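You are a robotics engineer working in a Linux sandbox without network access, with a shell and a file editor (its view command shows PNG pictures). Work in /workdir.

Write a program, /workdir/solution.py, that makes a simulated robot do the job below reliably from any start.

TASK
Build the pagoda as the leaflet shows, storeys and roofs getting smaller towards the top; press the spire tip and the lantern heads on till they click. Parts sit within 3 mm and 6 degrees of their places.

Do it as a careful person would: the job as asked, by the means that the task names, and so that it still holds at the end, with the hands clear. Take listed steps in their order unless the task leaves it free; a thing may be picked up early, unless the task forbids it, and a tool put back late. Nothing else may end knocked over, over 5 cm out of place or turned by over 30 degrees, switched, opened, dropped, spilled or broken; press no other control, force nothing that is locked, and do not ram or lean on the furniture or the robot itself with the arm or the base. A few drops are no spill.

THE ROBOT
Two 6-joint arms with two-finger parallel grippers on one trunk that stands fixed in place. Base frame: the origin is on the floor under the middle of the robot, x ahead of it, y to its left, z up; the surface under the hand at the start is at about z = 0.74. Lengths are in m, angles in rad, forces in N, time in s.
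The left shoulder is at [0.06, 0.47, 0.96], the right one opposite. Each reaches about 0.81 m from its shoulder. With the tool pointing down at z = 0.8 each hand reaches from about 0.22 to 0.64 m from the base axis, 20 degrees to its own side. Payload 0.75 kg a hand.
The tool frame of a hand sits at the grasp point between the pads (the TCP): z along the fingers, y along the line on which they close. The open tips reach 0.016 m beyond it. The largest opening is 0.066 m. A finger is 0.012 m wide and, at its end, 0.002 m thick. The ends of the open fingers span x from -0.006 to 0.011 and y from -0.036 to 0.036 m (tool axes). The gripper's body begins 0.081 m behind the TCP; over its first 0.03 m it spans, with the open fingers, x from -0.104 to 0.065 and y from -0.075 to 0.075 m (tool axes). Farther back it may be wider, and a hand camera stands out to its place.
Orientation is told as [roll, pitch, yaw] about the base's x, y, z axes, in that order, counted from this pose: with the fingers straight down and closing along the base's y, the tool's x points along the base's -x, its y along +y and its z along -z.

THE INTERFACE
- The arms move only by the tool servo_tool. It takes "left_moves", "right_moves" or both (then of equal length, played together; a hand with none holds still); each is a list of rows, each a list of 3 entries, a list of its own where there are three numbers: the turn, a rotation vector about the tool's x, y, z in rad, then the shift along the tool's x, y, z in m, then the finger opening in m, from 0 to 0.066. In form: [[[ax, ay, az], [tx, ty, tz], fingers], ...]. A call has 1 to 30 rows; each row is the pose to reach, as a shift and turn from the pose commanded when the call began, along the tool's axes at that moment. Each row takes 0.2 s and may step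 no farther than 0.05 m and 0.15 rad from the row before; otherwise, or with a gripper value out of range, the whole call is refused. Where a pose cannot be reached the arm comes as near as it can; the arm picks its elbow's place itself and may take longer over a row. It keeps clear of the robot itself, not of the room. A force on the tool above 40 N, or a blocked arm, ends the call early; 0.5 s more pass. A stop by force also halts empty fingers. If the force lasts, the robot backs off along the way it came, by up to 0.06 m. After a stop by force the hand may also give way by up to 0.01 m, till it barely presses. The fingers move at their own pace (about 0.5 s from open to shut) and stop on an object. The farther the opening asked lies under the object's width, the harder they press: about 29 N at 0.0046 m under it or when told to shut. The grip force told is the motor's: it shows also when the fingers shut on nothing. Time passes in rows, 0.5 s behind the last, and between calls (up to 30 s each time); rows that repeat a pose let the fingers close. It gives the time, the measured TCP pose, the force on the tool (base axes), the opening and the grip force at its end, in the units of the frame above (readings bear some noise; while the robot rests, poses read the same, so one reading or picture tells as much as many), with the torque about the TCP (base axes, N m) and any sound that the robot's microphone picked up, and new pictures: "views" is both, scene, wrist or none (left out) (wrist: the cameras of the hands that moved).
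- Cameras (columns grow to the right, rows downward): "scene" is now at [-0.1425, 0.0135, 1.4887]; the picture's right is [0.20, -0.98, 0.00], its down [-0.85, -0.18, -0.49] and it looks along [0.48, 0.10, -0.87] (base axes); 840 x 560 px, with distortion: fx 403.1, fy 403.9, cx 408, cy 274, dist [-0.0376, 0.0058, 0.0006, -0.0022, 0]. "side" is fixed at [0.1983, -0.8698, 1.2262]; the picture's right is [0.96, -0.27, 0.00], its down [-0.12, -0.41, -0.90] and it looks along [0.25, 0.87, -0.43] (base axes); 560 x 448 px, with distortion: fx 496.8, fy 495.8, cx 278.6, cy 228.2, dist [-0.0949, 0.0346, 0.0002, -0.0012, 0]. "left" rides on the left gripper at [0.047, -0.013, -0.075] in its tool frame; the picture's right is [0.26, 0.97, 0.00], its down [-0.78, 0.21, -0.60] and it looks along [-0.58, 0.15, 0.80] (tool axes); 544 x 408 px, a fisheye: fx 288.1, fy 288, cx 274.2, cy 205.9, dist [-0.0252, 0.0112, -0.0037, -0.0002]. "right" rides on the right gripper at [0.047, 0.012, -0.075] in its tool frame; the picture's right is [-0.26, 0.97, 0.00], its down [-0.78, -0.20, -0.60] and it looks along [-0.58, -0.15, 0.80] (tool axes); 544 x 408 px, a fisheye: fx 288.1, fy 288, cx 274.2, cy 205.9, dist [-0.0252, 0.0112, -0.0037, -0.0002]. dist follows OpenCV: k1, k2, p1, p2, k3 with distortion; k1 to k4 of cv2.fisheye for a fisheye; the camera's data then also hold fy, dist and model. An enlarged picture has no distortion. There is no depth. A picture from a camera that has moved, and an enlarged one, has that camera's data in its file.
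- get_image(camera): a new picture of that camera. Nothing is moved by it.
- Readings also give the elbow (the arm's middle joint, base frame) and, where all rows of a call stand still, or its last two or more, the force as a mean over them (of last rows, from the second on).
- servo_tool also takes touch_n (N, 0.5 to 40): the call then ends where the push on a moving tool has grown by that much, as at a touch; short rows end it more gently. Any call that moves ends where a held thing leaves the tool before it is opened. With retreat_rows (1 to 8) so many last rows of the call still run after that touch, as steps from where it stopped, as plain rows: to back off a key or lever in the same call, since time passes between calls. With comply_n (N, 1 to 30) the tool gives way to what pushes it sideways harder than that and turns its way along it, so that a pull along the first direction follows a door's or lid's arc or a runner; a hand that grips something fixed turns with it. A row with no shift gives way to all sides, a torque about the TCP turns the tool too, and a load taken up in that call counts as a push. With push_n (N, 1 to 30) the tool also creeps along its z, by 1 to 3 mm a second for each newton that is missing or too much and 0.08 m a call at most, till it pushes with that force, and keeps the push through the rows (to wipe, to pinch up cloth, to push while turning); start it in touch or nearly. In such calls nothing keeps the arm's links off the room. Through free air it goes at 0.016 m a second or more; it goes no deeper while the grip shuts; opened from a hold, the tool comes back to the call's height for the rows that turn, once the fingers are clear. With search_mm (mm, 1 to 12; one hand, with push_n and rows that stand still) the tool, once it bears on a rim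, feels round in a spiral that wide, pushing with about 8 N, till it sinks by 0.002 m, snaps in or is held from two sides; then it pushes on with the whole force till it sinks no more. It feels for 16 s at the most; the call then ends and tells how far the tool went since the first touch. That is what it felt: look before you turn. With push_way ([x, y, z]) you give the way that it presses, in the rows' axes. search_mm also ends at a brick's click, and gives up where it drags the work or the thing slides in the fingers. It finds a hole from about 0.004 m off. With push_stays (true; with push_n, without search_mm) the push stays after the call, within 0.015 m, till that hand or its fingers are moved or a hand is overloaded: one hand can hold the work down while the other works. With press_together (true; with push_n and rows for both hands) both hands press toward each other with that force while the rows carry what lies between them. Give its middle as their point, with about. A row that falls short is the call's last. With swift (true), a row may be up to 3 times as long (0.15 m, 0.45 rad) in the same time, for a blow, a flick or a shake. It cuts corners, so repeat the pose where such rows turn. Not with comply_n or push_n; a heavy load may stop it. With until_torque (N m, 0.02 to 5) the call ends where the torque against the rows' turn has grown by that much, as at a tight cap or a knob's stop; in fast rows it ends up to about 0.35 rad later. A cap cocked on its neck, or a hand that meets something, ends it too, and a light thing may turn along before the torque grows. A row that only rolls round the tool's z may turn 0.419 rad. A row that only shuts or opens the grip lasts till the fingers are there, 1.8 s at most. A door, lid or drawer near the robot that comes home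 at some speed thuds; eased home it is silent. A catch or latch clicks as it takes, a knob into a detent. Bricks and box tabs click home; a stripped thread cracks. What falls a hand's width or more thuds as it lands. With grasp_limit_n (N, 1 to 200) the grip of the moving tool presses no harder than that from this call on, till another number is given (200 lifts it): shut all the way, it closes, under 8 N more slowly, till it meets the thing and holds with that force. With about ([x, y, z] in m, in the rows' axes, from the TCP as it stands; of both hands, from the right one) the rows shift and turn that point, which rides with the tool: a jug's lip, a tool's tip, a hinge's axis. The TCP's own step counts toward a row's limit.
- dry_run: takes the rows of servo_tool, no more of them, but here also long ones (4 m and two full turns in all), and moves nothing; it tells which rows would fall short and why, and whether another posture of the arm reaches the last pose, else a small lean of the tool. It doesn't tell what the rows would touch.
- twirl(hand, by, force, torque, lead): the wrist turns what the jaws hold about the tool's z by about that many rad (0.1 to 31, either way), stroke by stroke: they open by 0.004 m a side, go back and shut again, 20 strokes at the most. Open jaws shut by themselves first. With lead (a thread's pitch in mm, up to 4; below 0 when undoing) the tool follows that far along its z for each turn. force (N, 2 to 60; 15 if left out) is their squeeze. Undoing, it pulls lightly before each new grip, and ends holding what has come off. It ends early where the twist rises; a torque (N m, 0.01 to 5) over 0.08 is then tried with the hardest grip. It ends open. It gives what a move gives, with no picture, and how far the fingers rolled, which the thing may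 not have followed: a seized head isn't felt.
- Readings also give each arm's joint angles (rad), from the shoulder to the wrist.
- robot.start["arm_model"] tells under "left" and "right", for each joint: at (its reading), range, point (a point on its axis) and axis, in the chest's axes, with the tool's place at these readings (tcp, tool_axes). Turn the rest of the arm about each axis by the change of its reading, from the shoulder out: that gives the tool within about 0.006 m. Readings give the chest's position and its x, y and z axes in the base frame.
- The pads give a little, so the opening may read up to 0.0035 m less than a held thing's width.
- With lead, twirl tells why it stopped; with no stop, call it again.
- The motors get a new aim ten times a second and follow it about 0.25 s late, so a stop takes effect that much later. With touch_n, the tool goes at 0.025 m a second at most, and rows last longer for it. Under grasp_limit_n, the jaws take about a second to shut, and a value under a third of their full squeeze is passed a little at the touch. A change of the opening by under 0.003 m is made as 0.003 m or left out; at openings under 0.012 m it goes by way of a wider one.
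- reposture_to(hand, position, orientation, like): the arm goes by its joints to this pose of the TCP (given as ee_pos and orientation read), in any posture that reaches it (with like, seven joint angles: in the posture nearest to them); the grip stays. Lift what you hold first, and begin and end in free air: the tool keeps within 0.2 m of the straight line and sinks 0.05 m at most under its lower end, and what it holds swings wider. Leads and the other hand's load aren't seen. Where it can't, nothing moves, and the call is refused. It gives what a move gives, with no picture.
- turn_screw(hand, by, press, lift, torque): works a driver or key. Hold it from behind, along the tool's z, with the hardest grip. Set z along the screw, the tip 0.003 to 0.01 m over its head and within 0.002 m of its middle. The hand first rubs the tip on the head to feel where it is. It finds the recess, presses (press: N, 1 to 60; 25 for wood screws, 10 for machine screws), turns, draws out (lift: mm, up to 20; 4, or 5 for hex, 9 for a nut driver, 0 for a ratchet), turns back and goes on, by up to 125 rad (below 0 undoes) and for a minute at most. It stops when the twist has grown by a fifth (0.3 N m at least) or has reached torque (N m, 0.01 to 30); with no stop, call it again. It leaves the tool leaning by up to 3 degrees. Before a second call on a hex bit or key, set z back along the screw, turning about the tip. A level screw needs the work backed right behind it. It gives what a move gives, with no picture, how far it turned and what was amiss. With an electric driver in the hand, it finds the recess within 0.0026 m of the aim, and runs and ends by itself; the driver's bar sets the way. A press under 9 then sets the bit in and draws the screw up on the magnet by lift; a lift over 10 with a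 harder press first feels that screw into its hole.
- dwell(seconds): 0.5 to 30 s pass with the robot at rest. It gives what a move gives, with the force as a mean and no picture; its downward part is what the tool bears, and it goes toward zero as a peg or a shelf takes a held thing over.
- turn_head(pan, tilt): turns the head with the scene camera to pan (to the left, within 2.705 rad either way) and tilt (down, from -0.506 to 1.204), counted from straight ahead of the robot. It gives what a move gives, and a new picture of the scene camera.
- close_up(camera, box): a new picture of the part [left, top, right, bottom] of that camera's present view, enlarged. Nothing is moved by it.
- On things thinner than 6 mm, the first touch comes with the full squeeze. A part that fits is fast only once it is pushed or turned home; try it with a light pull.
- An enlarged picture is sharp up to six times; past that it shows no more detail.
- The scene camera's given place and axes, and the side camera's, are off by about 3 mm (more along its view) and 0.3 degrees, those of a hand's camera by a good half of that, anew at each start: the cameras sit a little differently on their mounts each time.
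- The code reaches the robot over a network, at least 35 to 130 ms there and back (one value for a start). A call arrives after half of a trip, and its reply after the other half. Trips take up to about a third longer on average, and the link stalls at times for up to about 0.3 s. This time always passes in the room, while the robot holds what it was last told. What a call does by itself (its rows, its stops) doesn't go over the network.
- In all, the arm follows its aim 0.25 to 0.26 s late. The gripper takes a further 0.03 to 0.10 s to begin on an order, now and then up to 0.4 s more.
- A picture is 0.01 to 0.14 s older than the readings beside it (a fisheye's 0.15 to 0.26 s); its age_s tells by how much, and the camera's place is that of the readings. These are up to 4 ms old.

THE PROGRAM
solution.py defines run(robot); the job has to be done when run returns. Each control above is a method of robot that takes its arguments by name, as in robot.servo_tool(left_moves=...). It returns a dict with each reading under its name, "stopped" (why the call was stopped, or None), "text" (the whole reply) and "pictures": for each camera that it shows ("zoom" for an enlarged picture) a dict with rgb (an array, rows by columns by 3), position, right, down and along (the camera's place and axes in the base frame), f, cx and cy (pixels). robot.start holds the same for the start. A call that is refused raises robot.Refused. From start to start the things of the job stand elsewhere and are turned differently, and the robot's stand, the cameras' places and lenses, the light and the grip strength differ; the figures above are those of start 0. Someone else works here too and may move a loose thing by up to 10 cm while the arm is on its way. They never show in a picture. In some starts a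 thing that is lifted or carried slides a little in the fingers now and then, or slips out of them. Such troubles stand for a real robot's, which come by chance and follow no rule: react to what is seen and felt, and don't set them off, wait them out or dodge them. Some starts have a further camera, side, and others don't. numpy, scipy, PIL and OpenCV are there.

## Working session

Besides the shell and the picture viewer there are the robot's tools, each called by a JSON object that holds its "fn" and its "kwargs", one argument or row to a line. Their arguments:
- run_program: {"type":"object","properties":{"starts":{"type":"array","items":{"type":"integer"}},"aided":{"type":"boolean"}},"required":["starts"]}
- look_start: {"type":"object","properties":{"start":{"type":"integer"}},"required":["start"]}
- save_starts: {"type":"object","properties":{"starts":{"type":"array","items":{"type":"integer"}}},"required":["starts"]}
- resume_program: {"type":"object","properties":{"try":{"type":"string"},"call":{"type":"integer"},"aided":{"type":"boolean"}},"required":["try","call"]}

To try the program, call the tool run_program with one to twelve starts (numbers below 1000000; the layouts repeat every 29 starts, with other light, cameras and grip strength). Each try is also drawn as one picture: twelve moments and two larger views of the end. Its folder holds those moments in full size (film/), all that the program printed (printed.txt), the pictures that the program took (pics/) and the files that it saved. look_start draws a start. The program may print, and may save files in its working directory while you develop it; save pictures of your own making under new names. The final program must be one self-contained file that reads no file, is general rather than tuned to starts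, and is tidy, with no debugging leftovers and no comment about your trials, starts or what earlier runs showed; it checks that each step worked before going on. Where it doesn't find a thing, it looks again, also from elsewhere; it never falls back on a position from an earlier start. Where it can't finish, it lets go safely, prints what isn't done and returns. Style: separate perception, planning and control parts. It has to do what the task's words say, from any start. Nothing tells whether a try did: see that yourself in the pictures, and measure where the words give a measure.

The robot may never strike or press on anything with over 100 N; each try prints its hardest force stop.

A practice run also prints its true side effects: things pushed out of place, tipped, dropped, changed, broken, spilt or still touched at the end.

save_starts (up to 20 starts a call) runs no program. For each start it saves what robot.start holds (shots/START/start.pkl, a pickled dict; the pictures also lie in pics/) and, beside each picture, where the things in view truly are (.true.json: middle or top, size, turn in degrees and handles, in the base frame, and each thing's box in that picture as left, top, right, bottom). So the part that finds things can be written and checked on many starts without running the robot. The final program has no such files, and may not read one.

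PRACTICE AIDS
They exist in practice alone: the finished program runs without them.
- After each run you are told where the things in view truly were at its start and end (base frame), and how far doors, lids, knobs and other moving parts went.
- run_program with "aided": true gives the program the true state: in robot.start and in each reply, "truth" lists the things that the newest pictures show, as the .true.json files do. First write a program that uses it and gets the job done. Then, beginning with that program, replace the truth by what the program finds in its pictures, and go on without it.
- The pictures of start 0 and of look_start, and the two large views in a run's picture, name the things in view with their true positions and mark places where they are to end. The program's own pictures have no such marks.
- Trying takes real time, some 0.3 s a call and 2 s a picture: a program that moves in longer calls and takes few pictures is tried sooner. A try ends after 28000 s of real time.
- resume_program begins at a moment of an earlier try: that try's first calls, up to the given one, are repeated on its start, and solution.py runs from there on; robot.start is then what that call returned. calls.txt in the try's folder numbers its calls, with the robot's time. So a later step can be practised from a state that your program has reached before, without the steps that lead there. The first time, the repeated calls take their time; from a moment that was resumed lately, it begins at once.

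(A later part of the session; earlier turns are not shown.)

```bash
cd /workdir && wc -l src/*.py dev/*.py && cat mk.sh && ls runs | tail -5
```

```text
   118 src/s0_geometry.py
   279 src/s1_models.py
   279 src/s2_perception.py
   321 src/s3_world.py
   298 src/s4_planning.py
   199 src/s5_control.py
   181 src/s6_job.py
    18 dev/a1.py
    20 dev/a10.py
    20 dev/a11.py
    28 dev/a2.py
    19 dev/a3.py
    30 dev/a4.py
    21 dev/a5.py
    18 dev/a6.py
    12 dev/a7.py
    31 dev/a8.py
    40 dev/a9.py
    11 dev/c1.py
    10 dev/c2.py
    13 dev/c3.py
    12 dev/c4.py
     8 dev/c5.py
    10 dev/c6.py
    10 dev/c7.py
    54 dev/common.py
   120 dev/debug.py
    12 dev/e1.py
    27 dev/e2.py
    37 dev/e3.py
    23 dev/e4.py
    30 dev/e5.py
    33 dev/e6.py
    31 dev/fit.py
    76 dev/lib0.py
    10 dev/lk.py
    21 dev/m10.py
    15 dev/m11.py
     9 dev/m12.py
     7 dev/m7.py
    10 dev/m8.py
     7 dev/m9.py
   189 dev/old_s5.py
   181 dev/old_s6.py
    98 dev/shapes.py
    11 dev/t1.py
    18 dev/t2.py
     7 dev/t3.py
    31 dev/t4.py
    16 dev/t5.py
     4 dev/t6.py
    12 dev/t7.py
   184 dev/vis.py
    26 dev/x1.py
    16 dev/x2.py
  3321 total
#!/bin/bash
# mk.sh final | mk.sh [settings]
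cd /workdir; cat src/s[0-9]_*.py > solution.py
if [ "$1" != final ]; then cat dev/debug.py >> solution.py; echo "RESUME=None; SKIP=None; STOP_AT=None; MAX_RECOVER=6" >> solution.py; echo "$1" >> solution.py; fi
python -c "import ast;ast.parse(open('/workdir/solution.py').read())"
010_start9
011_start24
012_start24
013_start24
014_start24
```

```bash
cd /workdir && cat src/s0_geometry.py src/s1_models.py
```

```text
"""Builds the model pagoda with two arms, guided by the head camera and the hand cameras.

The file has six parts: geometry, models of the kit and the robot, perception, planning, control, the job.
Lengths are in metres, except in the models, which are drawn in millimetres.
"""
import contextlib
import itertools
from dataclasses import dataclass, field

import cv2
import numpy as np
from scipy.spatial import ConvexHull
from scipy.spatial.transform import Rotation

# ======================================================================================================
# Geometry
# ======================================================================================================

MM = 1e-3
DEG = np.pi / 180
UP = np.array([0.0, 0.0, 1.0])
SIDES = ("left", "right")
SHOULDER = {"left": np.array([0.06, 0.47, 0.96]), "right": np.array([0.06, -0.47, 0.96])}
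UPPER_ARM, FOREARM, HAND, CRANK = 0.30594, 0.3, 0.1997, 0.1974
JOINT_LOW = np.array([-3.05, -1.815, 0.035, -3.05, -1.83, -3.05])
JOINT_HIGH = np.array([3.05, 1.222, 3.107, 3.05, 2.2, 3.05])
TOOL_DOWN = np.diag([-1.0, 1.0, -1.0, 1.0])
norm = np.linalg.norm


def shift(x=0.0, y=0.0, z=0.0):
    pose = np.eye(4)
    pose[:3, 3] = x, y, z
    return pose


def spin(axis, angle):
    """Rotation about axis 0, 1 or 2; an array of angles gives an array of poses."""
    pose = np.zeros(np.shape(angle) + (4, 4)) + np.eye(4)
    i, j = (axis + 1) % 3, (axis + 2) % 3
    pose[..., i, i] = pose[..., j, j] = np.cos(angle)
    pose[..., j, i], pose[..., i, j] = np.sin(angle), -np.sin(angle)
    return pose


def invert(pose):
    return np.linalg.inv(pose)


def apply(pose, points):
    return points @ np.swapaxes(pose[..., :3, :3], -1, -2) + pose[..., None, :3, 3]


def spot(pose, point):
    return pose[..., :3, :3] @ point + pose[..., :3, 3]


def twist(step):
    """The pose for a shift and a rotation vector."""
    pose = shift(*step[:3])
    pose[:3, :3] = cv2.Rodrigues(np.array(step[3:], float))[0]
    return pose


def untwist(pose):
    return np.r_[pose[:3, 3], Rotation.from_matrix(pose[:3, :3]).as_rotvec()]


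def adjoint(pose):
    """Carries small steps from the axes of a pose to the axes it is given in."""
    carry = np.zeros((6, 6))
    carry[:3, :3] = carry[3:, 3:] = pose[:3, :3]
    carry[:3, 3:] = np.cross(pose[:3, 3], pose[:3, :3], axisb=0, axisc=0)
    return carry


def spread(x, y, z, roll, pitch, yaw):
    """Covariance of a pose from standard deviations in millimetres and degrees."""
    return np.diag(np.r_[np.array([x, y, z]) * MM, np.array([roll, pitch, yaw]) * DEG] ** 2)


def links(side, q):
    """The frames behind the six joints, and the tool's."""
    waist = shift(*SHOULDER[side]) @ spin(2, q[..., 0])
    upper = waist @ spin(1, q[..., 1] + CRANK)
    elbow = upper @ shift(z=UPPER_ARM) @ spin(1, q[..., 2] - CRANK)
    roll = elbow @ spin(2, q[..., 3])
    pitch = roll @ shift(z=FOREARM) @ spin(1, q[..., 4])
    wrist = pitch @ spin(2, q[..., 5])
    return waist, upper, elbow, roll, pitch, wrist, wrist @ shift(z=HAND)


def forward(side, q):
    return links(side, q)[-1]


def inverse(side, tool):
    """Joint angles for tool poses, with elbow up and wrist bent forwards; the arm stretches if it must."""
    wrist = tool[..., :3, 3] - HAND * tool[..., :3, 2] - SHOULDER[side]
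    cosine = ((wrist ** 2).sum(-1) - UPPER_ARM ** 2 - FOREARM ** 2) / (2 * UPPER_ARM * FOREARM)
    bend = np.arccos(np.clip(cosine, -1, 1))
    waist = np.arctan2(wrist[..., 1], wrist[..., 0])
    lean = (np.arctan2(norm(wrist[..., :2], axis=-1), wrist[..., 2])
            - np.arctan2(FOREARM * np.sin(bend), UPPER_ARM + FOREARM * np.cos(bend)))
    rest = spin(1, -lean - bend) @ spin(2, -waist) @ tool
    return np.stack([waist, lean - CRANK, bend + CRANK, np.arctan2(rest[..., 1, 2], rest[..., 0, 2]),
                     np.arccos(np.clip(rest[..., 2, 2], -1, 1)),
                     np.arctan2(rest[..., 2, 1], -rest[..., 2, 0])], -1)


def arm_jacobian(side, q, point=None):
    """Motion of a point on the tool (the TCP if none is given) per joint, in the base's axes."""
    *frames, tool = links(side, q)
    axes = np.array([frame[:3, k] for frame, k in zip(frames, (2, 1, 1, 2, 1, 2))])
    levers = (tool[:3, 3] if point is None else point) - np.array([frame[:3, 3] for frame in frames])
    return np.hstack([np.cross(axes, levers), axes]).T


# ======================================================================================================
# Models of the kit and the robot (drawn in millimetres)
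# ======================================================================================================

def rectangle(width, depth, z, y=0.0, x=0.0):
    return np.array([[x + a * width / 2, y + b * depth / 2, z] for a, b in ((-1, -1), (1, -1), (1, 1), (-1, 1))])


class Shape:
    """A rigid thing: samples of its edges, cones that give outlines, and convex solids that fill it."""

    def __init__(self):
        self.points, self.tangents, self.corners = np.zeros((3, 0, 3))
        self.cones, self.solids, self.pieces = [], [], []

    def _add(self, points, tangents):
        self.points = np.vstack([self.points, points * MM])
        self.tangents = np.vstack([self.tangents, np.broadcast_to(tangents, points.shape)])

    def line(self, a, b, count=None):
        a, b = np.array(a, float), np.array(b, float)
        count = count or int(np.clip(1.3 * np.sqrt(norm(b - a)), 2, 24))
        share = 0.05 + 0.9 * (np.arange(count)[:, None] + 0.5) / count
        self._add(a + share * (b - a), (b - a) / norm(b - a))

    def loop(self, corners):
        for a, b in zip(corners, np.roll(corners, -1, 0)):
            self.line(a, b)

    def circle(self, radius, z, x=0.0, y=0.0):
        angle = np.linspace(0, 2 * np.pi, int(10 + 2 * radius), endpoint=False)
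        cos, sin = np.cos(angle), np.sin(angle)
        self._add(np.c_[x + radius * cos, y + radius * sin, z + 0 * cos], np.c_[-sin, cos, 0 * cos])
        return self

    def solid(self, *corners):
        corners = np.vstack(corners) * MM
        self.solids.append(np.unique(ConvexHull(corners).equations.round(7), axis=0))
        self.pieces.append(corners)
        self.corners = np.vstack(self.pieces)
        return self

    def block(self, low, high):
        self.loop(low)
        self.loop(high)
        for a, b in zip(low, high):
            self.line(a, b)
        return self.solid(low, high)

    def lathe(self, *profile, rims=None, x=0.0, y=0.0):
        """A turned body from (radius, height) pairs; rims lists the pairs that are sharp edges."""
        angle = np.arange(16) * np.pi / 8
        for index, (radius, z) in enumerate(profile):
            if rims is None or index in rims:
                self.circle(radius, z, x, y)
        for low, high in zip(profile, profile[1:]):
            self.cones.append(np.r_[low, high, x, y] * MM)
            self.solid(*[np.c_[x + 0.99 * r * np.cos(angle), y + 0.99 * r * np.sin(angle), z + 0 * angle]
                         for r, z in (low, high)])
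        return self

    def peg(self, z, y=0.0):
        low, neck, top = (rectangle(w, w, z + h, y) for w, h in ((23.7, 0), (23.7, 7.5), (21.3, 10)))
        self.block(low, neck).loop(top)
        return self.solid(neck, top)

    @property
    def centre(self):
        return (self.corners.min(0) + self.corners.max(0)) / 2

    @property
    def radius(self):
        return norm(self.corners - self.centre, axis=1).max()

    def outline(self, eye):
        """Edge samples and their directions, with the outlines of round faces as seen from the eye."""
        points, tangents = [self.points], [self.tangents]
        for r0, z0, r1, z1, x, y in self.cones:
            cosine = (r0 + (r1 - r0) / (z1 - z0) * (eye[2] - z0)) / (norm(eye[:2] - [x, y]) + 1e-9)
            count = int(2 + (z1 - z0) / 0.004)
            share = (np.arange(count)[:, None] + 0.5) / count
            for sign in (-1, 1) if abs(cosine) < 1 else ():
                angle = np.arctan2(eye[1] - y, eye[0] - x) + sign * np.arccos(cosine)
                a, b = (np.array([x + r * np.cos(angle), y + r * np.sin(angle), z]) for r, z in ((r0, z0), (r1, z1)))
                points.append(a + share * (b - a))
                tangents.append(np.tile((b - a) / norm(b - a), (count, 1)))
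        return np.vstack(points), np.vstack(tangents)

    def hides(self, eye, points, grow=-0.1 * MM):
        """Which points lie behind this shape, seen from the eye."""
        hidden = np.zeros(len(points), bool)
        for planes in self.solids:
            near = planes[:, :3] @ eye + planes[:, 3] - grow
            far = points @ planes[:, :3].T + planes[:, 3] - grow
            crossing = near / (near - far + 1e-12)
            enter = np.where(near > 0, np.where(far > 0, 2, crossing), 0).max(1)
            leave = np.where((near <= 0) & (far > 0), crossing, 1).min(1)
            hidden |= enter < leave
        return hidden

    def distance(self, points):
        """A lower bound on the distance of points from this shape; below zero inside it."""
        return np.min([(points @ planes[:, :3].T + planes[:, 3]).max(-1) for planes in self.solids], 0)


def base_shape():
    shape = Shape().block(rectangle(166, 176, 4), rectangle(166, 176, 14))
    shape.solid(rectangle(170, 180, 0), rectangle(170, 180, 4)).loop(rectangle(170, 180, 4))
    shape.block(rectangle(84, 84, 14, 25), rectangle(84, 84, 30, 25)).peg(30, 25)
    shape.loop(rectangle(32.8, 24.8, 14, -30.5))
    for x in (-62, 62):
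        shape.circle(6.2, 14, x, -68)
    return shape


def stairs_shape():
    shape = Shape()
    shape.loop(rectangle(32, 24, 0))
    for sign in (-1, 1):
        top = np.array([[16, -12, 21], [16, 12, 31], [12, 12, 31], [12, -12, 21]]) * [sign, 1, 1]
        shape.solid(top, top * [1, 1, 0]).loop(top)
        for corner in top[:2]:
            shape.line(corner, corner * [1, 1, 0])
    for step in range(4):
        y, z = 6 * step - 12, 14 + 4 * step
        shape.line([-12, y, z], [12, y, z])
        shape.line([-12, y + 6, z], [12, y + 6, z])
        shape.solid(*[rectangle(24, 12 - y, height, (12 + y) / 2) for height in (0, z)])
    return shape


def storey_shape(width):
    shape = Shape().block(rectangle(width, width, 0), rectangle(width, width, 24))
    for z in (0, 24):
        shape.loop(rectangle(24.7, 24.7, z))
    for quarter in spin(2, np.arange(4) * np.pi / 2):
        for a, b in ((0.19, 0.43), (-0.19, -0.43)):
            window = [[x * width, -width / 2, z] for x, z in ((a, 3.3), (b, 3.3), (b, 19.3), (a, 19.3))]
            for corner, following in zip(window, np.roll(window, -1, 0)):
                shape.line(spot(quarter, corner), spot(quarter, following), 3)
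    return shape


def roof_shape(width, top):
    shape, along = Shape(), np.linspace(-1, 1, 11)
    eave = np.c_[along * width / 2, np.full(11, -width / 2), 12 + 4.2 * abs(along) ** 3]
    for edge in apply(spin(2, np.arange(4) * np.pi / 2), eave):
        for a, b in zip(edge, edge[1:]):
            shape.line(a, b, 2)
    shape.solid(rectangle(width - 1, width - 1, 11.5), rectangle(23, 23, 21.5))
    shape.solid(rectangle(23.7, 23.7, 0), rectangle(23.7, 23.7, 11.5))
    if top:
        shape.lathe((11.9, 22), (11.9, 38)).circle(4.3, 38)
        return shape
    return shape.peg(22)


def tray_shape(length, width, holders=()):
    shape = Shape().solid(rectangle(length, width, 0), rectangle(length, width, 6))
    for inset, z in ((0, 0), (0, 9.6), (7, 9.6), (7, 6)):
        shape.loop(rectangle(length - inset, width - inset, z))
    for sign in (-1, 1):
        shape.solid(*[rectangle(length, 3.5, z, y=sign * (width - 3.5) / 2) for z in (6, 9.6)])
        shape.solid(*[rectangle(3.5, width, z, x=sign * (length - 3.5) / 2) for z in (6, 9.6)])
    for x, y, radius, bore, top in holders:
        shape.lathe((radius, 6), (radius, top), x=x, y=y).circle(bore, top, x, y)
    return shape


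def leaflet_shape():
    shape = Shape()
    face = np.array([[x, y, z] for x, z, side in ((-74, 3, 1), (74, 260, -1)) for y in (-210 * side, 210 * side)])
    shape.loop(face)
    return shape.solid(face, face * [1, 1, 0])


def finger_point(sign, opening, x, z, outward=0.0):
    return [x, sign * (opening / MM / 2 - 0.16 + 0.096 * (16 - z) + outward), z]


def hand_shape(opening):
    """The gripper in the tool's axes. Only the fingers have edges: they calibrate the hand camera."""
    shape = Shape()
    for sign in (-1, 1):
        toe, heel, back, front, toe_out, heel_out, back_out, front_out, eye, eye_back, eye_front = (
            finger_point(sign, opening, *where) for where in (
                (9.1, 15.5), (-0.8, 15.5), (-24, -50), (20, -40), (9.1, 15.5, 1.6), (-0.8, 15.5, 1.6),
                (-24, -50, 22), (20, -40, 20.7), (2.55, -3.6), (-15.8, -55), (13.1, -42)))
        for a, b in ((toe, heel), (heel, back), (toe, front), (toe_out, front_out), (eye, eye_back),
                     (eye, eye_front)):
            shape.line(a, b)
        shape.solid(toe, heel, back, front, toe_out, heel_out, back_out, front_out)
        shape.solid(*[finger_point(sign, opening, x, z, outward) for outward in (0, 22) for x, z in (
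            (20, -41), (29, -50), (30, -58), (22, -82), (-18, -82), (-26, -55))])
    shape.solid(rectangle(60, 150, -82), rectangle(70, 150, -115))
    shape.solid(rectangle(50, 46, -83, x=-80), rectangle(90, 46, -150, x=-60))
    return shape.solid(rectangle(60, 50, -115), rectangle(60, 50, -220))


def hand_probes(opening):
    """Balls (x, y, z, radius) that cover the gripper, with a safety margin that grows away from the tips."""
    balls = []
    for sign, z in itertools.product((-1, 1), (15.5, 11, 6, 0, -8, -18, -30, -42, -55, -70)):
        rise = 15.5 - max(z, -50)
        for x in np.linspace(-0.8 - 0.355 * rise, 9.1 + 0.2 * rise + 7 * (z < -45), 3):
            balls += [finger_point(sign, opening, x, z, outward) + [0.05 * rise]
                      for outward in (0, min(1.6 + 0.35 * rise, 22))]
    balls += [[x, y, -98, 22] for x in (-17, 17) for y in (-60, -30, 0, 30, 60)]
    balls += [[53, y, -83, 19] for y in (-10, 10)] + [[-80, 0, -108, 36], [-55, 0, -128, 32]]
    balls += [[0, 0, z, 42] for z in (-135, -170, -205)]
    return np.array(balls) * MM


def grips(heights, depth, quarter=0):
    """Tool poses on a part: all leans about the closing line, camera to either side, at several heights."""
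    return np.array([spin(2, quarter * np.pi / 2) @ shift(z=height * MM) @ spin(1, lean * DEG) @ TOOL_DOWN
                     @ shift(-3.6 * MM, 0, (depth - 15.5) * MM)
                     for height in heights for lean in range(-165, 181, 15)])


def resting(shape, *attitudes):
    """Poses in which the shape lies on the plane z = 0, with its centre over the origin."""
    return [shift(*-spot(pose, shape.centre)[:2], -apply(pose, shape.corners)[:, 2].min()) @ pose
            for pose in attitudes]


@dataclass(eq=False)
class Kind:
    """A type of thing. Its first `usual` rests are those it is normally found in."""
    shape: Shape
    colours: tuple
    folds: int = 1
    width: float = 0.0
    grips: np.ndarray = None
    attitudes: tuple = (np.eye(4),)
    usual: int = 1
    wobble: float = 0.2
    rests: list = field(init=False)
    turns: np.ndarray = field(init=False)

    def __post_init__(self):
        self.rests = resting(self.shape, *self.attitudes)
        self.turns = spin(2, np.arange(self.folds) * 2 * np.pi / self.folds)

    def looseness(self, rest, slide):
        """Covariance of a thing at rest whose place along the floor is known to so many millimetres."""
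        carry = adjoint(invert(rest))
        return carry @ spread(slide, slide, 0.2 + 0.7 * self.wobble, self.wobble, self.wobble, 5) @ carry.T


ROUND = 24
UPRIGHT, LYING, UPSIDE_DOWN = spin(1, np.array([0, 90, 180]) * DEG)
KINDS = {
    "base": Kind(base_shape(), ("grass", "stone")),
    "leaflet": Kind(leaflet_shape(), ("paper",)),
    "roof tray": Kind(tray_shape(340, 270), ("tray",), 2),
    "parts tray": Kind(tray_shape(320, 260, ((-115, -35, 12, 6.8, 15), (-115, 20, 12, 6.8, 15),
                                             (30, -90, 10, 4.9, 20))), ("tray",)),
    "stairs": Kind(stairs_shape(), ("stone",), 1, 0.032,
                   np.vstack([grips((19, 21), 3.5, 1), grips((19, 21), 3.5, 3)])),
    "post": Kind(Shape().lathe((6, 0), (6, 30)).lathe((3.5, 30), (3.5, 37.2), (2.5, 39), rims=(0, 2)),
                 ("stone",), ROUND, 0.012, np.vstack([grips((24,), 5), grips((23,), 2.5)]), (UPRIGHT, LYING)),
    "head": Kind(Shape().lathe((10.45, 0), (10.45, 12.2), rims=(0,)).circle(10.7, 5.1).circle(10.7, 9.6)
                 .lathe((12.4, 12.2), (2.95, 19), (1.95, 23)), ("stone", "gold"), ROUND, 0.0248,
                 grips((8, 10, 12), 5), (UPRIGHT, spin(1, 81 * DEG), spin(1, 133 * DEG))),
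    "spire": Kind(Shape().lathe((2.8, 0), (3.95, 1.8), (3.95, 60.2), (2.8, 62), rims=(0, 3)), ("gold",), ROUND,
                  0.0079, np.vstack([grips((28, 50), 6), grips((36,), 2.5)]), (UPRIGHT, LYING), wobble=1.5),
    "ring": Kind(Shape().lathe((11.3, 0), (11.3, 12)).circle(4.33, 0).circle(4.33, 12).circle(11.3, 5).circle(11.3, 7),
                 ("gold",), ROUND, 0.0226, grips((6.3, 8, 9.5), 3.5), (UPRIGHT, LYING)),
    "tip": Kind(Shape().lathe((8.65, 0), (8.65, 13), (3.3, 20), (0.5, 26.5), rims=(0, 1)).circle(4, 0),
                ("gold",), ROUND, 0.0173, grips((7.5,), 4), (LYING, UPRIGHT), 2),
}
for level in range(5):
    KINDS[f"storey {level + 1}"] = Kind(storey_shape(56 - 5 * level), ("red",), 4, (56 - 5 * level) * MM,
                                        grips((13,), 6), (UPRIGHT, LYING, UPSIDE_DOWN))
    KINDS[f"roof {level + 1}"] = Kind(roof_shape(112 - 10 * level, level == 4), ("slate",), 4, 0.0237,
                                      grips((31.5,), 6) if level == 4 else grips((27.5, 29, 30.5), 3.5), wobble=2.5)
```

```bash
cd /workdir && cat src/s2_perception.py
```

```text
# ======================================================================================================
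# Perception
# ======================================================================================================

TABLE = 0.74
# Hues as (log red/green, log green/blue) against the base's stone platform, with their tolerances.
HUES = {"stone": (0, -0.01, 0.07, 0.06), "grass": (-0.11, 0.29, 0.07, 0.09), "tray": (0.04, 0.10, 0.06, 0.05),
        "slate": (-0.04, -0.10, 0.08, 0.09), "red": (1.0, 0.55, 0.28, 0.35), "gold": (0.18, 0.8, 0.17, 0.3),
        "paper": (0, -0.05, 0.08, 0.08), "wood": (0.175, 0.172, 0.06, 0.06)}


def given_pose(picture):
    u, _, v = np.linalg.svd(np.stack([picture["right"], picture["down"], picture["along"]], 1))
    pose = shift(*picture["position"])
    pose[:3, :3] = u @ v
    return pose


def mosaic(tiles):
    """Joins enlarged pictures of one camera into one picture."""
    f = np.mean([tile["f"] for tile in tiles])
    starts = np.array([[-tile["cx"], -tile["cy"]] for tile in tiles]) * [[f / tile["f"]] for tile in tiles]
    ends = starts + [np.array(tile["rgb"].shape[1::-1]) * f / tile["f"] for tile in tiles]
    origin, size = starts.min(0), tuple(int(n) for n in ends.max(0) - starts.min(0))
    total, weight = np.zeros(size[::-1] + (3,), np.float32), np.zeros(size[::-1], np.float32)
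    for tile, start in zip(tiles, starts):
        warp = np.c_[np.eye(2) * f / tile["f"], start - origin]
        fade = np.outer(*[np.minimum(np.arange(n), np.arange(n)[::-1]) for n in tile["rgb"].shape[:2]])
        total += cv2.warpAffine((tile["rgb"] * fade[..., None]).astype(np.float32), warp, size)
        weight += cv2.warpAffine(fade.astype(np.float32), warp, size)
    return dict(tiles[0], rgb=total / (weight[..., None] + 1e-3), f=f, fy=f, cx=-origin[0], cy=-origin[1])


def lookup(image, pixels):
    pixels = pixels.astype(np.float32)
    return cv2.remap(image, pixels[..., 0], pixels[..., 1], cv2.INTER_LINEAR, borderMode=cv2.BORDER_REPLICATE)


class View:
    """A picture with its lens. All poses that meet a view are given in its camera's axes."""

    def __init__(self, camera, picture):
        self.camera, self.rgb = camera, picture["rgb"].astype(np.float32)
        self.focal = np.array([picture["f"], picture.get("fy", picture["f"])])
        self.middle = np.array([picture["cx"], picture["cy"]])
        self.dist, self.fisheye = picture.get("dist"), picture.get("model") == "fisheye"
        self.size = np.array(self.rgb.shape[1::-1])
        self.image = cv2.GaussianBlur(np.sqrt(self.rgb + 10), (0, 0), 0.7)
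        self._grain = {}

    def pixels(self, points):
        flat, depth, k = points[..., :2], np.maximum(points[..., 2:], 1e-4), self.dist
        if self.fisheye:
            off = norm(flat, axis=-1, keepdims=True) + 1e-12
            angle = np.arctan2(off, depth)
            flat = flat / off * angle * np.polyval([k[3], k[2], k[1], k[0], 1], angle ** 2)
        else:
            flat = flat / depth
            if k is not None:
                r2, skew = (flat ** 2).sum(-1, keepdims=True), np.array([k[3], k[2]])
                flat = flat * (np.polyval([k[4], k[1], k[0], 1], r2) + 2 * (flat @ skew)[..., None]) + r2 * skew
        return self.middle + self.focal * flat

    def shows(self, points, border=5):
        pixels = self.pixels(points)
        return ((pixels > border) & (pixels < self.size - border)).all(-1) & (
            points[..., 2] > 0.55 * norm(points, axis=-1))

    def grain(self, blur):
        """Edge direction as a doubled angle, scaled by how distinct the edge is, and blurred."""
        level = int(np.clip(round(np.log2(blur + 1e-9)), 0, 4))
        if not self._grain:
            gx, gy = cv2.Sobel(self.image, -1, 1, 0) / 8, cv2.Sobel(self.image, -1, 0, 1) / 8
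            xx, yy, xy = ((a * b) @ np.ones(3, np.float32) for a, b in ((gx, gx), (gy, gy), (gx, gy)))
            self._grain[0] = np.dstack([xx - yy, 2 * xy]) / (xx + yy + 0.15 ** 2)[..., None]
        if level not in self._grain:
            self._grain[level] = cv2.GaussianBlur(self._grain[0], (0, 0), 0.7 * 2 ** level)
        return self._grain[level]

    def hues(self):
        return -np.diff(np.log(cv2.GaussianBlur(self.rgb, (0, 0), 1.0) + 4), axis=2)


class Outline:
    """The visible edge samples of a shape at a pose: their pixels, normals, and motion per step of the pose."""

    def __init__(self, view, shape, pose, screens):
        eye = invert(pose)[:3, 3]
        points, tangents = shape.outline(eye)
        keep = ~shape.hides(eye, points)
        self.total = keep.sum()
        keep &= view.shows(apply(pose, points))
        for other, other_pose, grow in screens:
            there = invert(other_pose) @ pose
            keep[keep] = ~other.hides(spot(there, eye), apply(there, points[keep]), grow)
        seen = apply(pose, points)
        keep &= norm(np.cross(seen, tangents @ pose[:3, :3].T), axis=1) > 0.15 * norm(seen, axis=1)
        self.points, seen = points[keep], seen[keep]
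        self.pixels = view.pixels(seen)
        slide = np.stack([view.pixels(seen + pose[:3, k] * 1e-5) - self.pixels for k in range(3)], -1) / 1e-5
        self.motion = np.concatenate([slide, np.cross(self.points[:, None], slide)], -1)
        along = np.einsum("nij,nj->ni", slide, tangents[keep])
        self.normals = along[:, ::-1] * [-1, 1] / norm(along, axis=1, keepdims=True)
        self.scale = view.focal[0] / norm(seen, axis=1)

    def __len__(self):
        return len(self.points)

    def support(self, view, pixels, blur):
        """How well edges of the picture run through these places of the samples, from -1 to 1."""
        x, y = self.normals.T
        return (lookup(view.grain(blur), pixels) * np.c_[x * x - y * y, 2 * x * y].astype(np.float32)).sum(-1)

    def nearby_edges(self, view, reach):
        """Offsets along the normals and strengths of the four strongest edges near each sample."""
        steps = np.arange(-reach - 1.5, reach + 1.6, 0.5)
        across = self.pixels[:, None] + steps[:, None] * self.normals[:, None]
        sideways = self.normals[:, None, ::-1] * [-1, 1]
        profile = sum(lookup(view.image, across + k * sideways) for k in (-2, -1, 0, 1, 2)) / 5
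        slope = norm(profile[:, 4:] - profile[:, :-4], axis=2) / 2
        before, here, after = slope[:, :-2], slope[:, 1:-1], slope[:, 2:]
        strength = np.where((here > before) & (here >= after), here, 0)
        offset = steps[3:-3] + 0.25 * (before - after) / np.minimum(before - 2 * here + after, -1e-6)
        best = np.argsort(-strength, 1)[:, :4]
        return np.take_along_axis(offset, best, 1), np.take_along_axis(strength, best, 1)


@dataclass
class Match:
    pose: np.ndarray
    information: np.ndarray
    support: float
    visible: float
    count: int
    surprise: float


def guesses(view, shape, pose, cov, screens, keep, count=1500):
    """The most promising poses near a pose, each with its support and its accuracy in pixels."""
    outline = Outline(view, shape, pose, screens)
    if len(outline) < 10:
        return []
    draws = np.random.default_rng(0).standard_normal((count, 6)) * np.linspace(0, 1, count)[:, None] ** 0.15
    steps = 1.3 * draws @ np.linalg.cholesky(cov + 1e-14 * np.eye(6)).T
    moved = (steps @ outline.motion.reshape(-1, 6).T).reshape(count, -1, 2)
    across = (moved * outline.normals).sum(-1)
    blur = max(1.0, 0.13 * across.std())
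    scores = outline.support(view, outline.pixels + moved, blur).mean(1) - 0.002 * (draws ** 2).sum(1)
    found = []
    while len(found) < keep and scores.max() > -1:
        best = scores.argmax()
        found.append((scores[best], pose @ twist(steps[best]), blur))
        scores[((across - across[best]) ** 2).mean(1) < (2 * blur) ** 2] = -1
    return found


def refine(view, shape, pose, prior, cov, screens, blur):
    """Pulls the shape's edges onto those of the picture, from coarse to fine."""
    stiffness = np.linalg.inv(cov + 1e-14 * np.eye(6))
    for width in (2 * blur + 1, 1.2 * blur + 0.5, 0.6 * blur + 0.5, 0.2 * blur + 0.7, 0.7):
        outline = Outline(view, shape, pose, screens)
        if len(outline) < 10:
            return None
        width = np.maximum(width, 0.1 * MM * outline.scale)
        offset, strength = outline.nearby_edges(view, np.ceil(2.5 * width.max()))
        slope = np.einsum("ni,nij->nj", outline.normals, outline.motion)
        error, step = untwist(invert(prior) @ pose), np.zeros(6)
        for _ in range(4):
            miss = offset - (slope @ step)[:, None]
            belief = strength ** 2 / (strength ** 2 + 0.06) * np.exp(-(miss / width[:, None]) ** 2 / 2)
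            weight = belief / (belief.sum(1, keepdims=True) + 0.15) / (2 * width[:, None]) ** 2
            information = slope.T @ (slope * weight.sum(1, keepdims=True))
            step += np.linalg.solve(information + stiffness,
                                    slope.T @ (weight * miss).sum(1) - stiffness @ (error + step))
        pose = pose @ twist(step)
    support = outline.support(view, (outline.pixels + outline.motion @ step)[None], 1).mean()
    return Match(pose, information, support, len(outline) / outline.total, len(outline),
                 (error + step) @ stiffness @ (error + step))


def best_match(view, shape, prior, cov, screens, tries=4):
    matches = [refine(view, shape, pose, prior, cov, screens, blur)
               for _, pose, blur in guesses(view, shape, prior, cov, screens, tries)]
    return max(filter(None, matches), key=lambda match: match.support - 0.004 * match.surprise, default=None)


class Belief:
    """A Kalman filter over a tree of poses: arms, cameras and things, each given relative to its parent.

    The six states of an arm are the errors of its joint readings; all other nodes have a small step as state.
    """

    def __init__(self):
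        self.parent, self.local, self.slot = {}, {}, {}
        self.readings, self.offsets = {}, {}
        self.cov = np.zeros((0, 0))

    def put(self, name, parent, local, cov):
        """Sets a node anew, independent of all others."""
        if name not in self.slot:
            self.slot[name] = slice(len(self.cov), len(self.cov) + 6)
            self.cov = np.pad(self.cov, (0, 6))
        self.parent[name], self.local[name], slot = parent, local, self.slot[name]
        self.cov[slot], self.cov[:, slot] = 0, 0
        self.cov[slot, slot] = cov

    def read_joints(self, side, q):
        self.readings[side] = q
        self.local[f"{side} arm"] = forward(side, q + self.offsets.setdefault(side, np.zeros(6)))

    def pose(self, name):
        return np.eye(4) if name is None else self.pose(self.parent[name]) @ self.local[name]

    def _jacobian(self, name):
        if name is None:
            return np.zeros((6, len(self.cov)))
        jacobian = adjoint(invert(self.local[name])) @ self._jacobian(self.parent[name])
        jacobian[:, self.slot[name]] = np.eye(6)
        if name.endswith(" arm"):
            side = name.split()[0]
            jacobian[:, self.slot[name]] = np.kron(np.eye(2), self.local[name][:3, :3].T) @ arm_jacobian(
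                side, self.readings[side] + self.offsets[side])
        return jacobian

    def relative(self, origin, name):
        """The pose of one node in the axes of another, and how it depends on the states."""
        pose = invert(self.pose(origin)) @ self.pose(name)
        return pose, self._jacobian(name) - adjoint(invert(pose)) @ self._jacobian(origin)

    def uncertainty(self, origin, name):
        jacobian = self.relative(origin, name)[1]
        return jacobian @ self.cov @ jacobian.T

    def loosen(self, name, cov):
        self.cov[self.slot[name], self.slot[name]] += cov

    def fade(self, name, share, cov):
        """Lets a node return towards the identity, and its covariance towards cov."""
        self.local[name] = twist(share * untwist(self.local[name]))
        self.cov[self.slot[name]] *= share
        self.cov[:, self.slot[name]] *= share
        self.loosen(name, (1 - share ** 2) * cov)

    def attach(self, name, parent):
        """Hands a node over to another parent without moving it."""
        self.local[name], jacobian = self.relative(parent, name)
        self.parent[name] = parent
        self.cov[self.slot[name]] = jacobian @ self.cov
        self.cov[:, self.slot[name]] = self.cov @ jacobian.T

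    def absorb(self, jacobian, prior_cov, step, information):
        """Takes in a look at one relative pose, which moved it by step and added that information."""
        gain = self.cov @ jacobian.T @ np.linalg.inv(prior_cov)
        learnt = prior_cov - np.linalg.inv(np.linalg.inv(prior_cov) + information)
        self.cov -= gain @ learnt @ gain.T
        self.cov = (self.cov + self.cov.T) / 2
        change = gain @ step
        for name, slot in self.slot.items():
            if name.endswith(" arm"):
                side = name.split()[0]
                self.offsets[side] += change[slot]
                self.read_joints(side, self.readings[side])
            else:
                self.local[name] = self.local[name] @ twist(change[slot])

    def constrain(self, origin, name, pose, cov):
        """Takes in that a node is at this pose relative to another, within cov."""
        now, jacobian = self.relative(origin, name)
        prior_cov = jacobian @ self.cov @ jacobian.T + 1e-12 * np.eye(6)
        step = prior_cov @ np.linalg.solve(prior_cov + cov, untwist(invert(now) @ pose))
        self.absorb(jacobian, prior_cov, step, np.linalg.inv(cov))


def likeness(hues, colours, leeway):
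    """For each pixel, how much it looks like one of these materials."""
    return np.max([np.exp(-(((hues - HUES[name][:2]) / HUES[name][2:] / leeway) ** 2).sum(-1) / 2)
                   for name in colours], 0)
```

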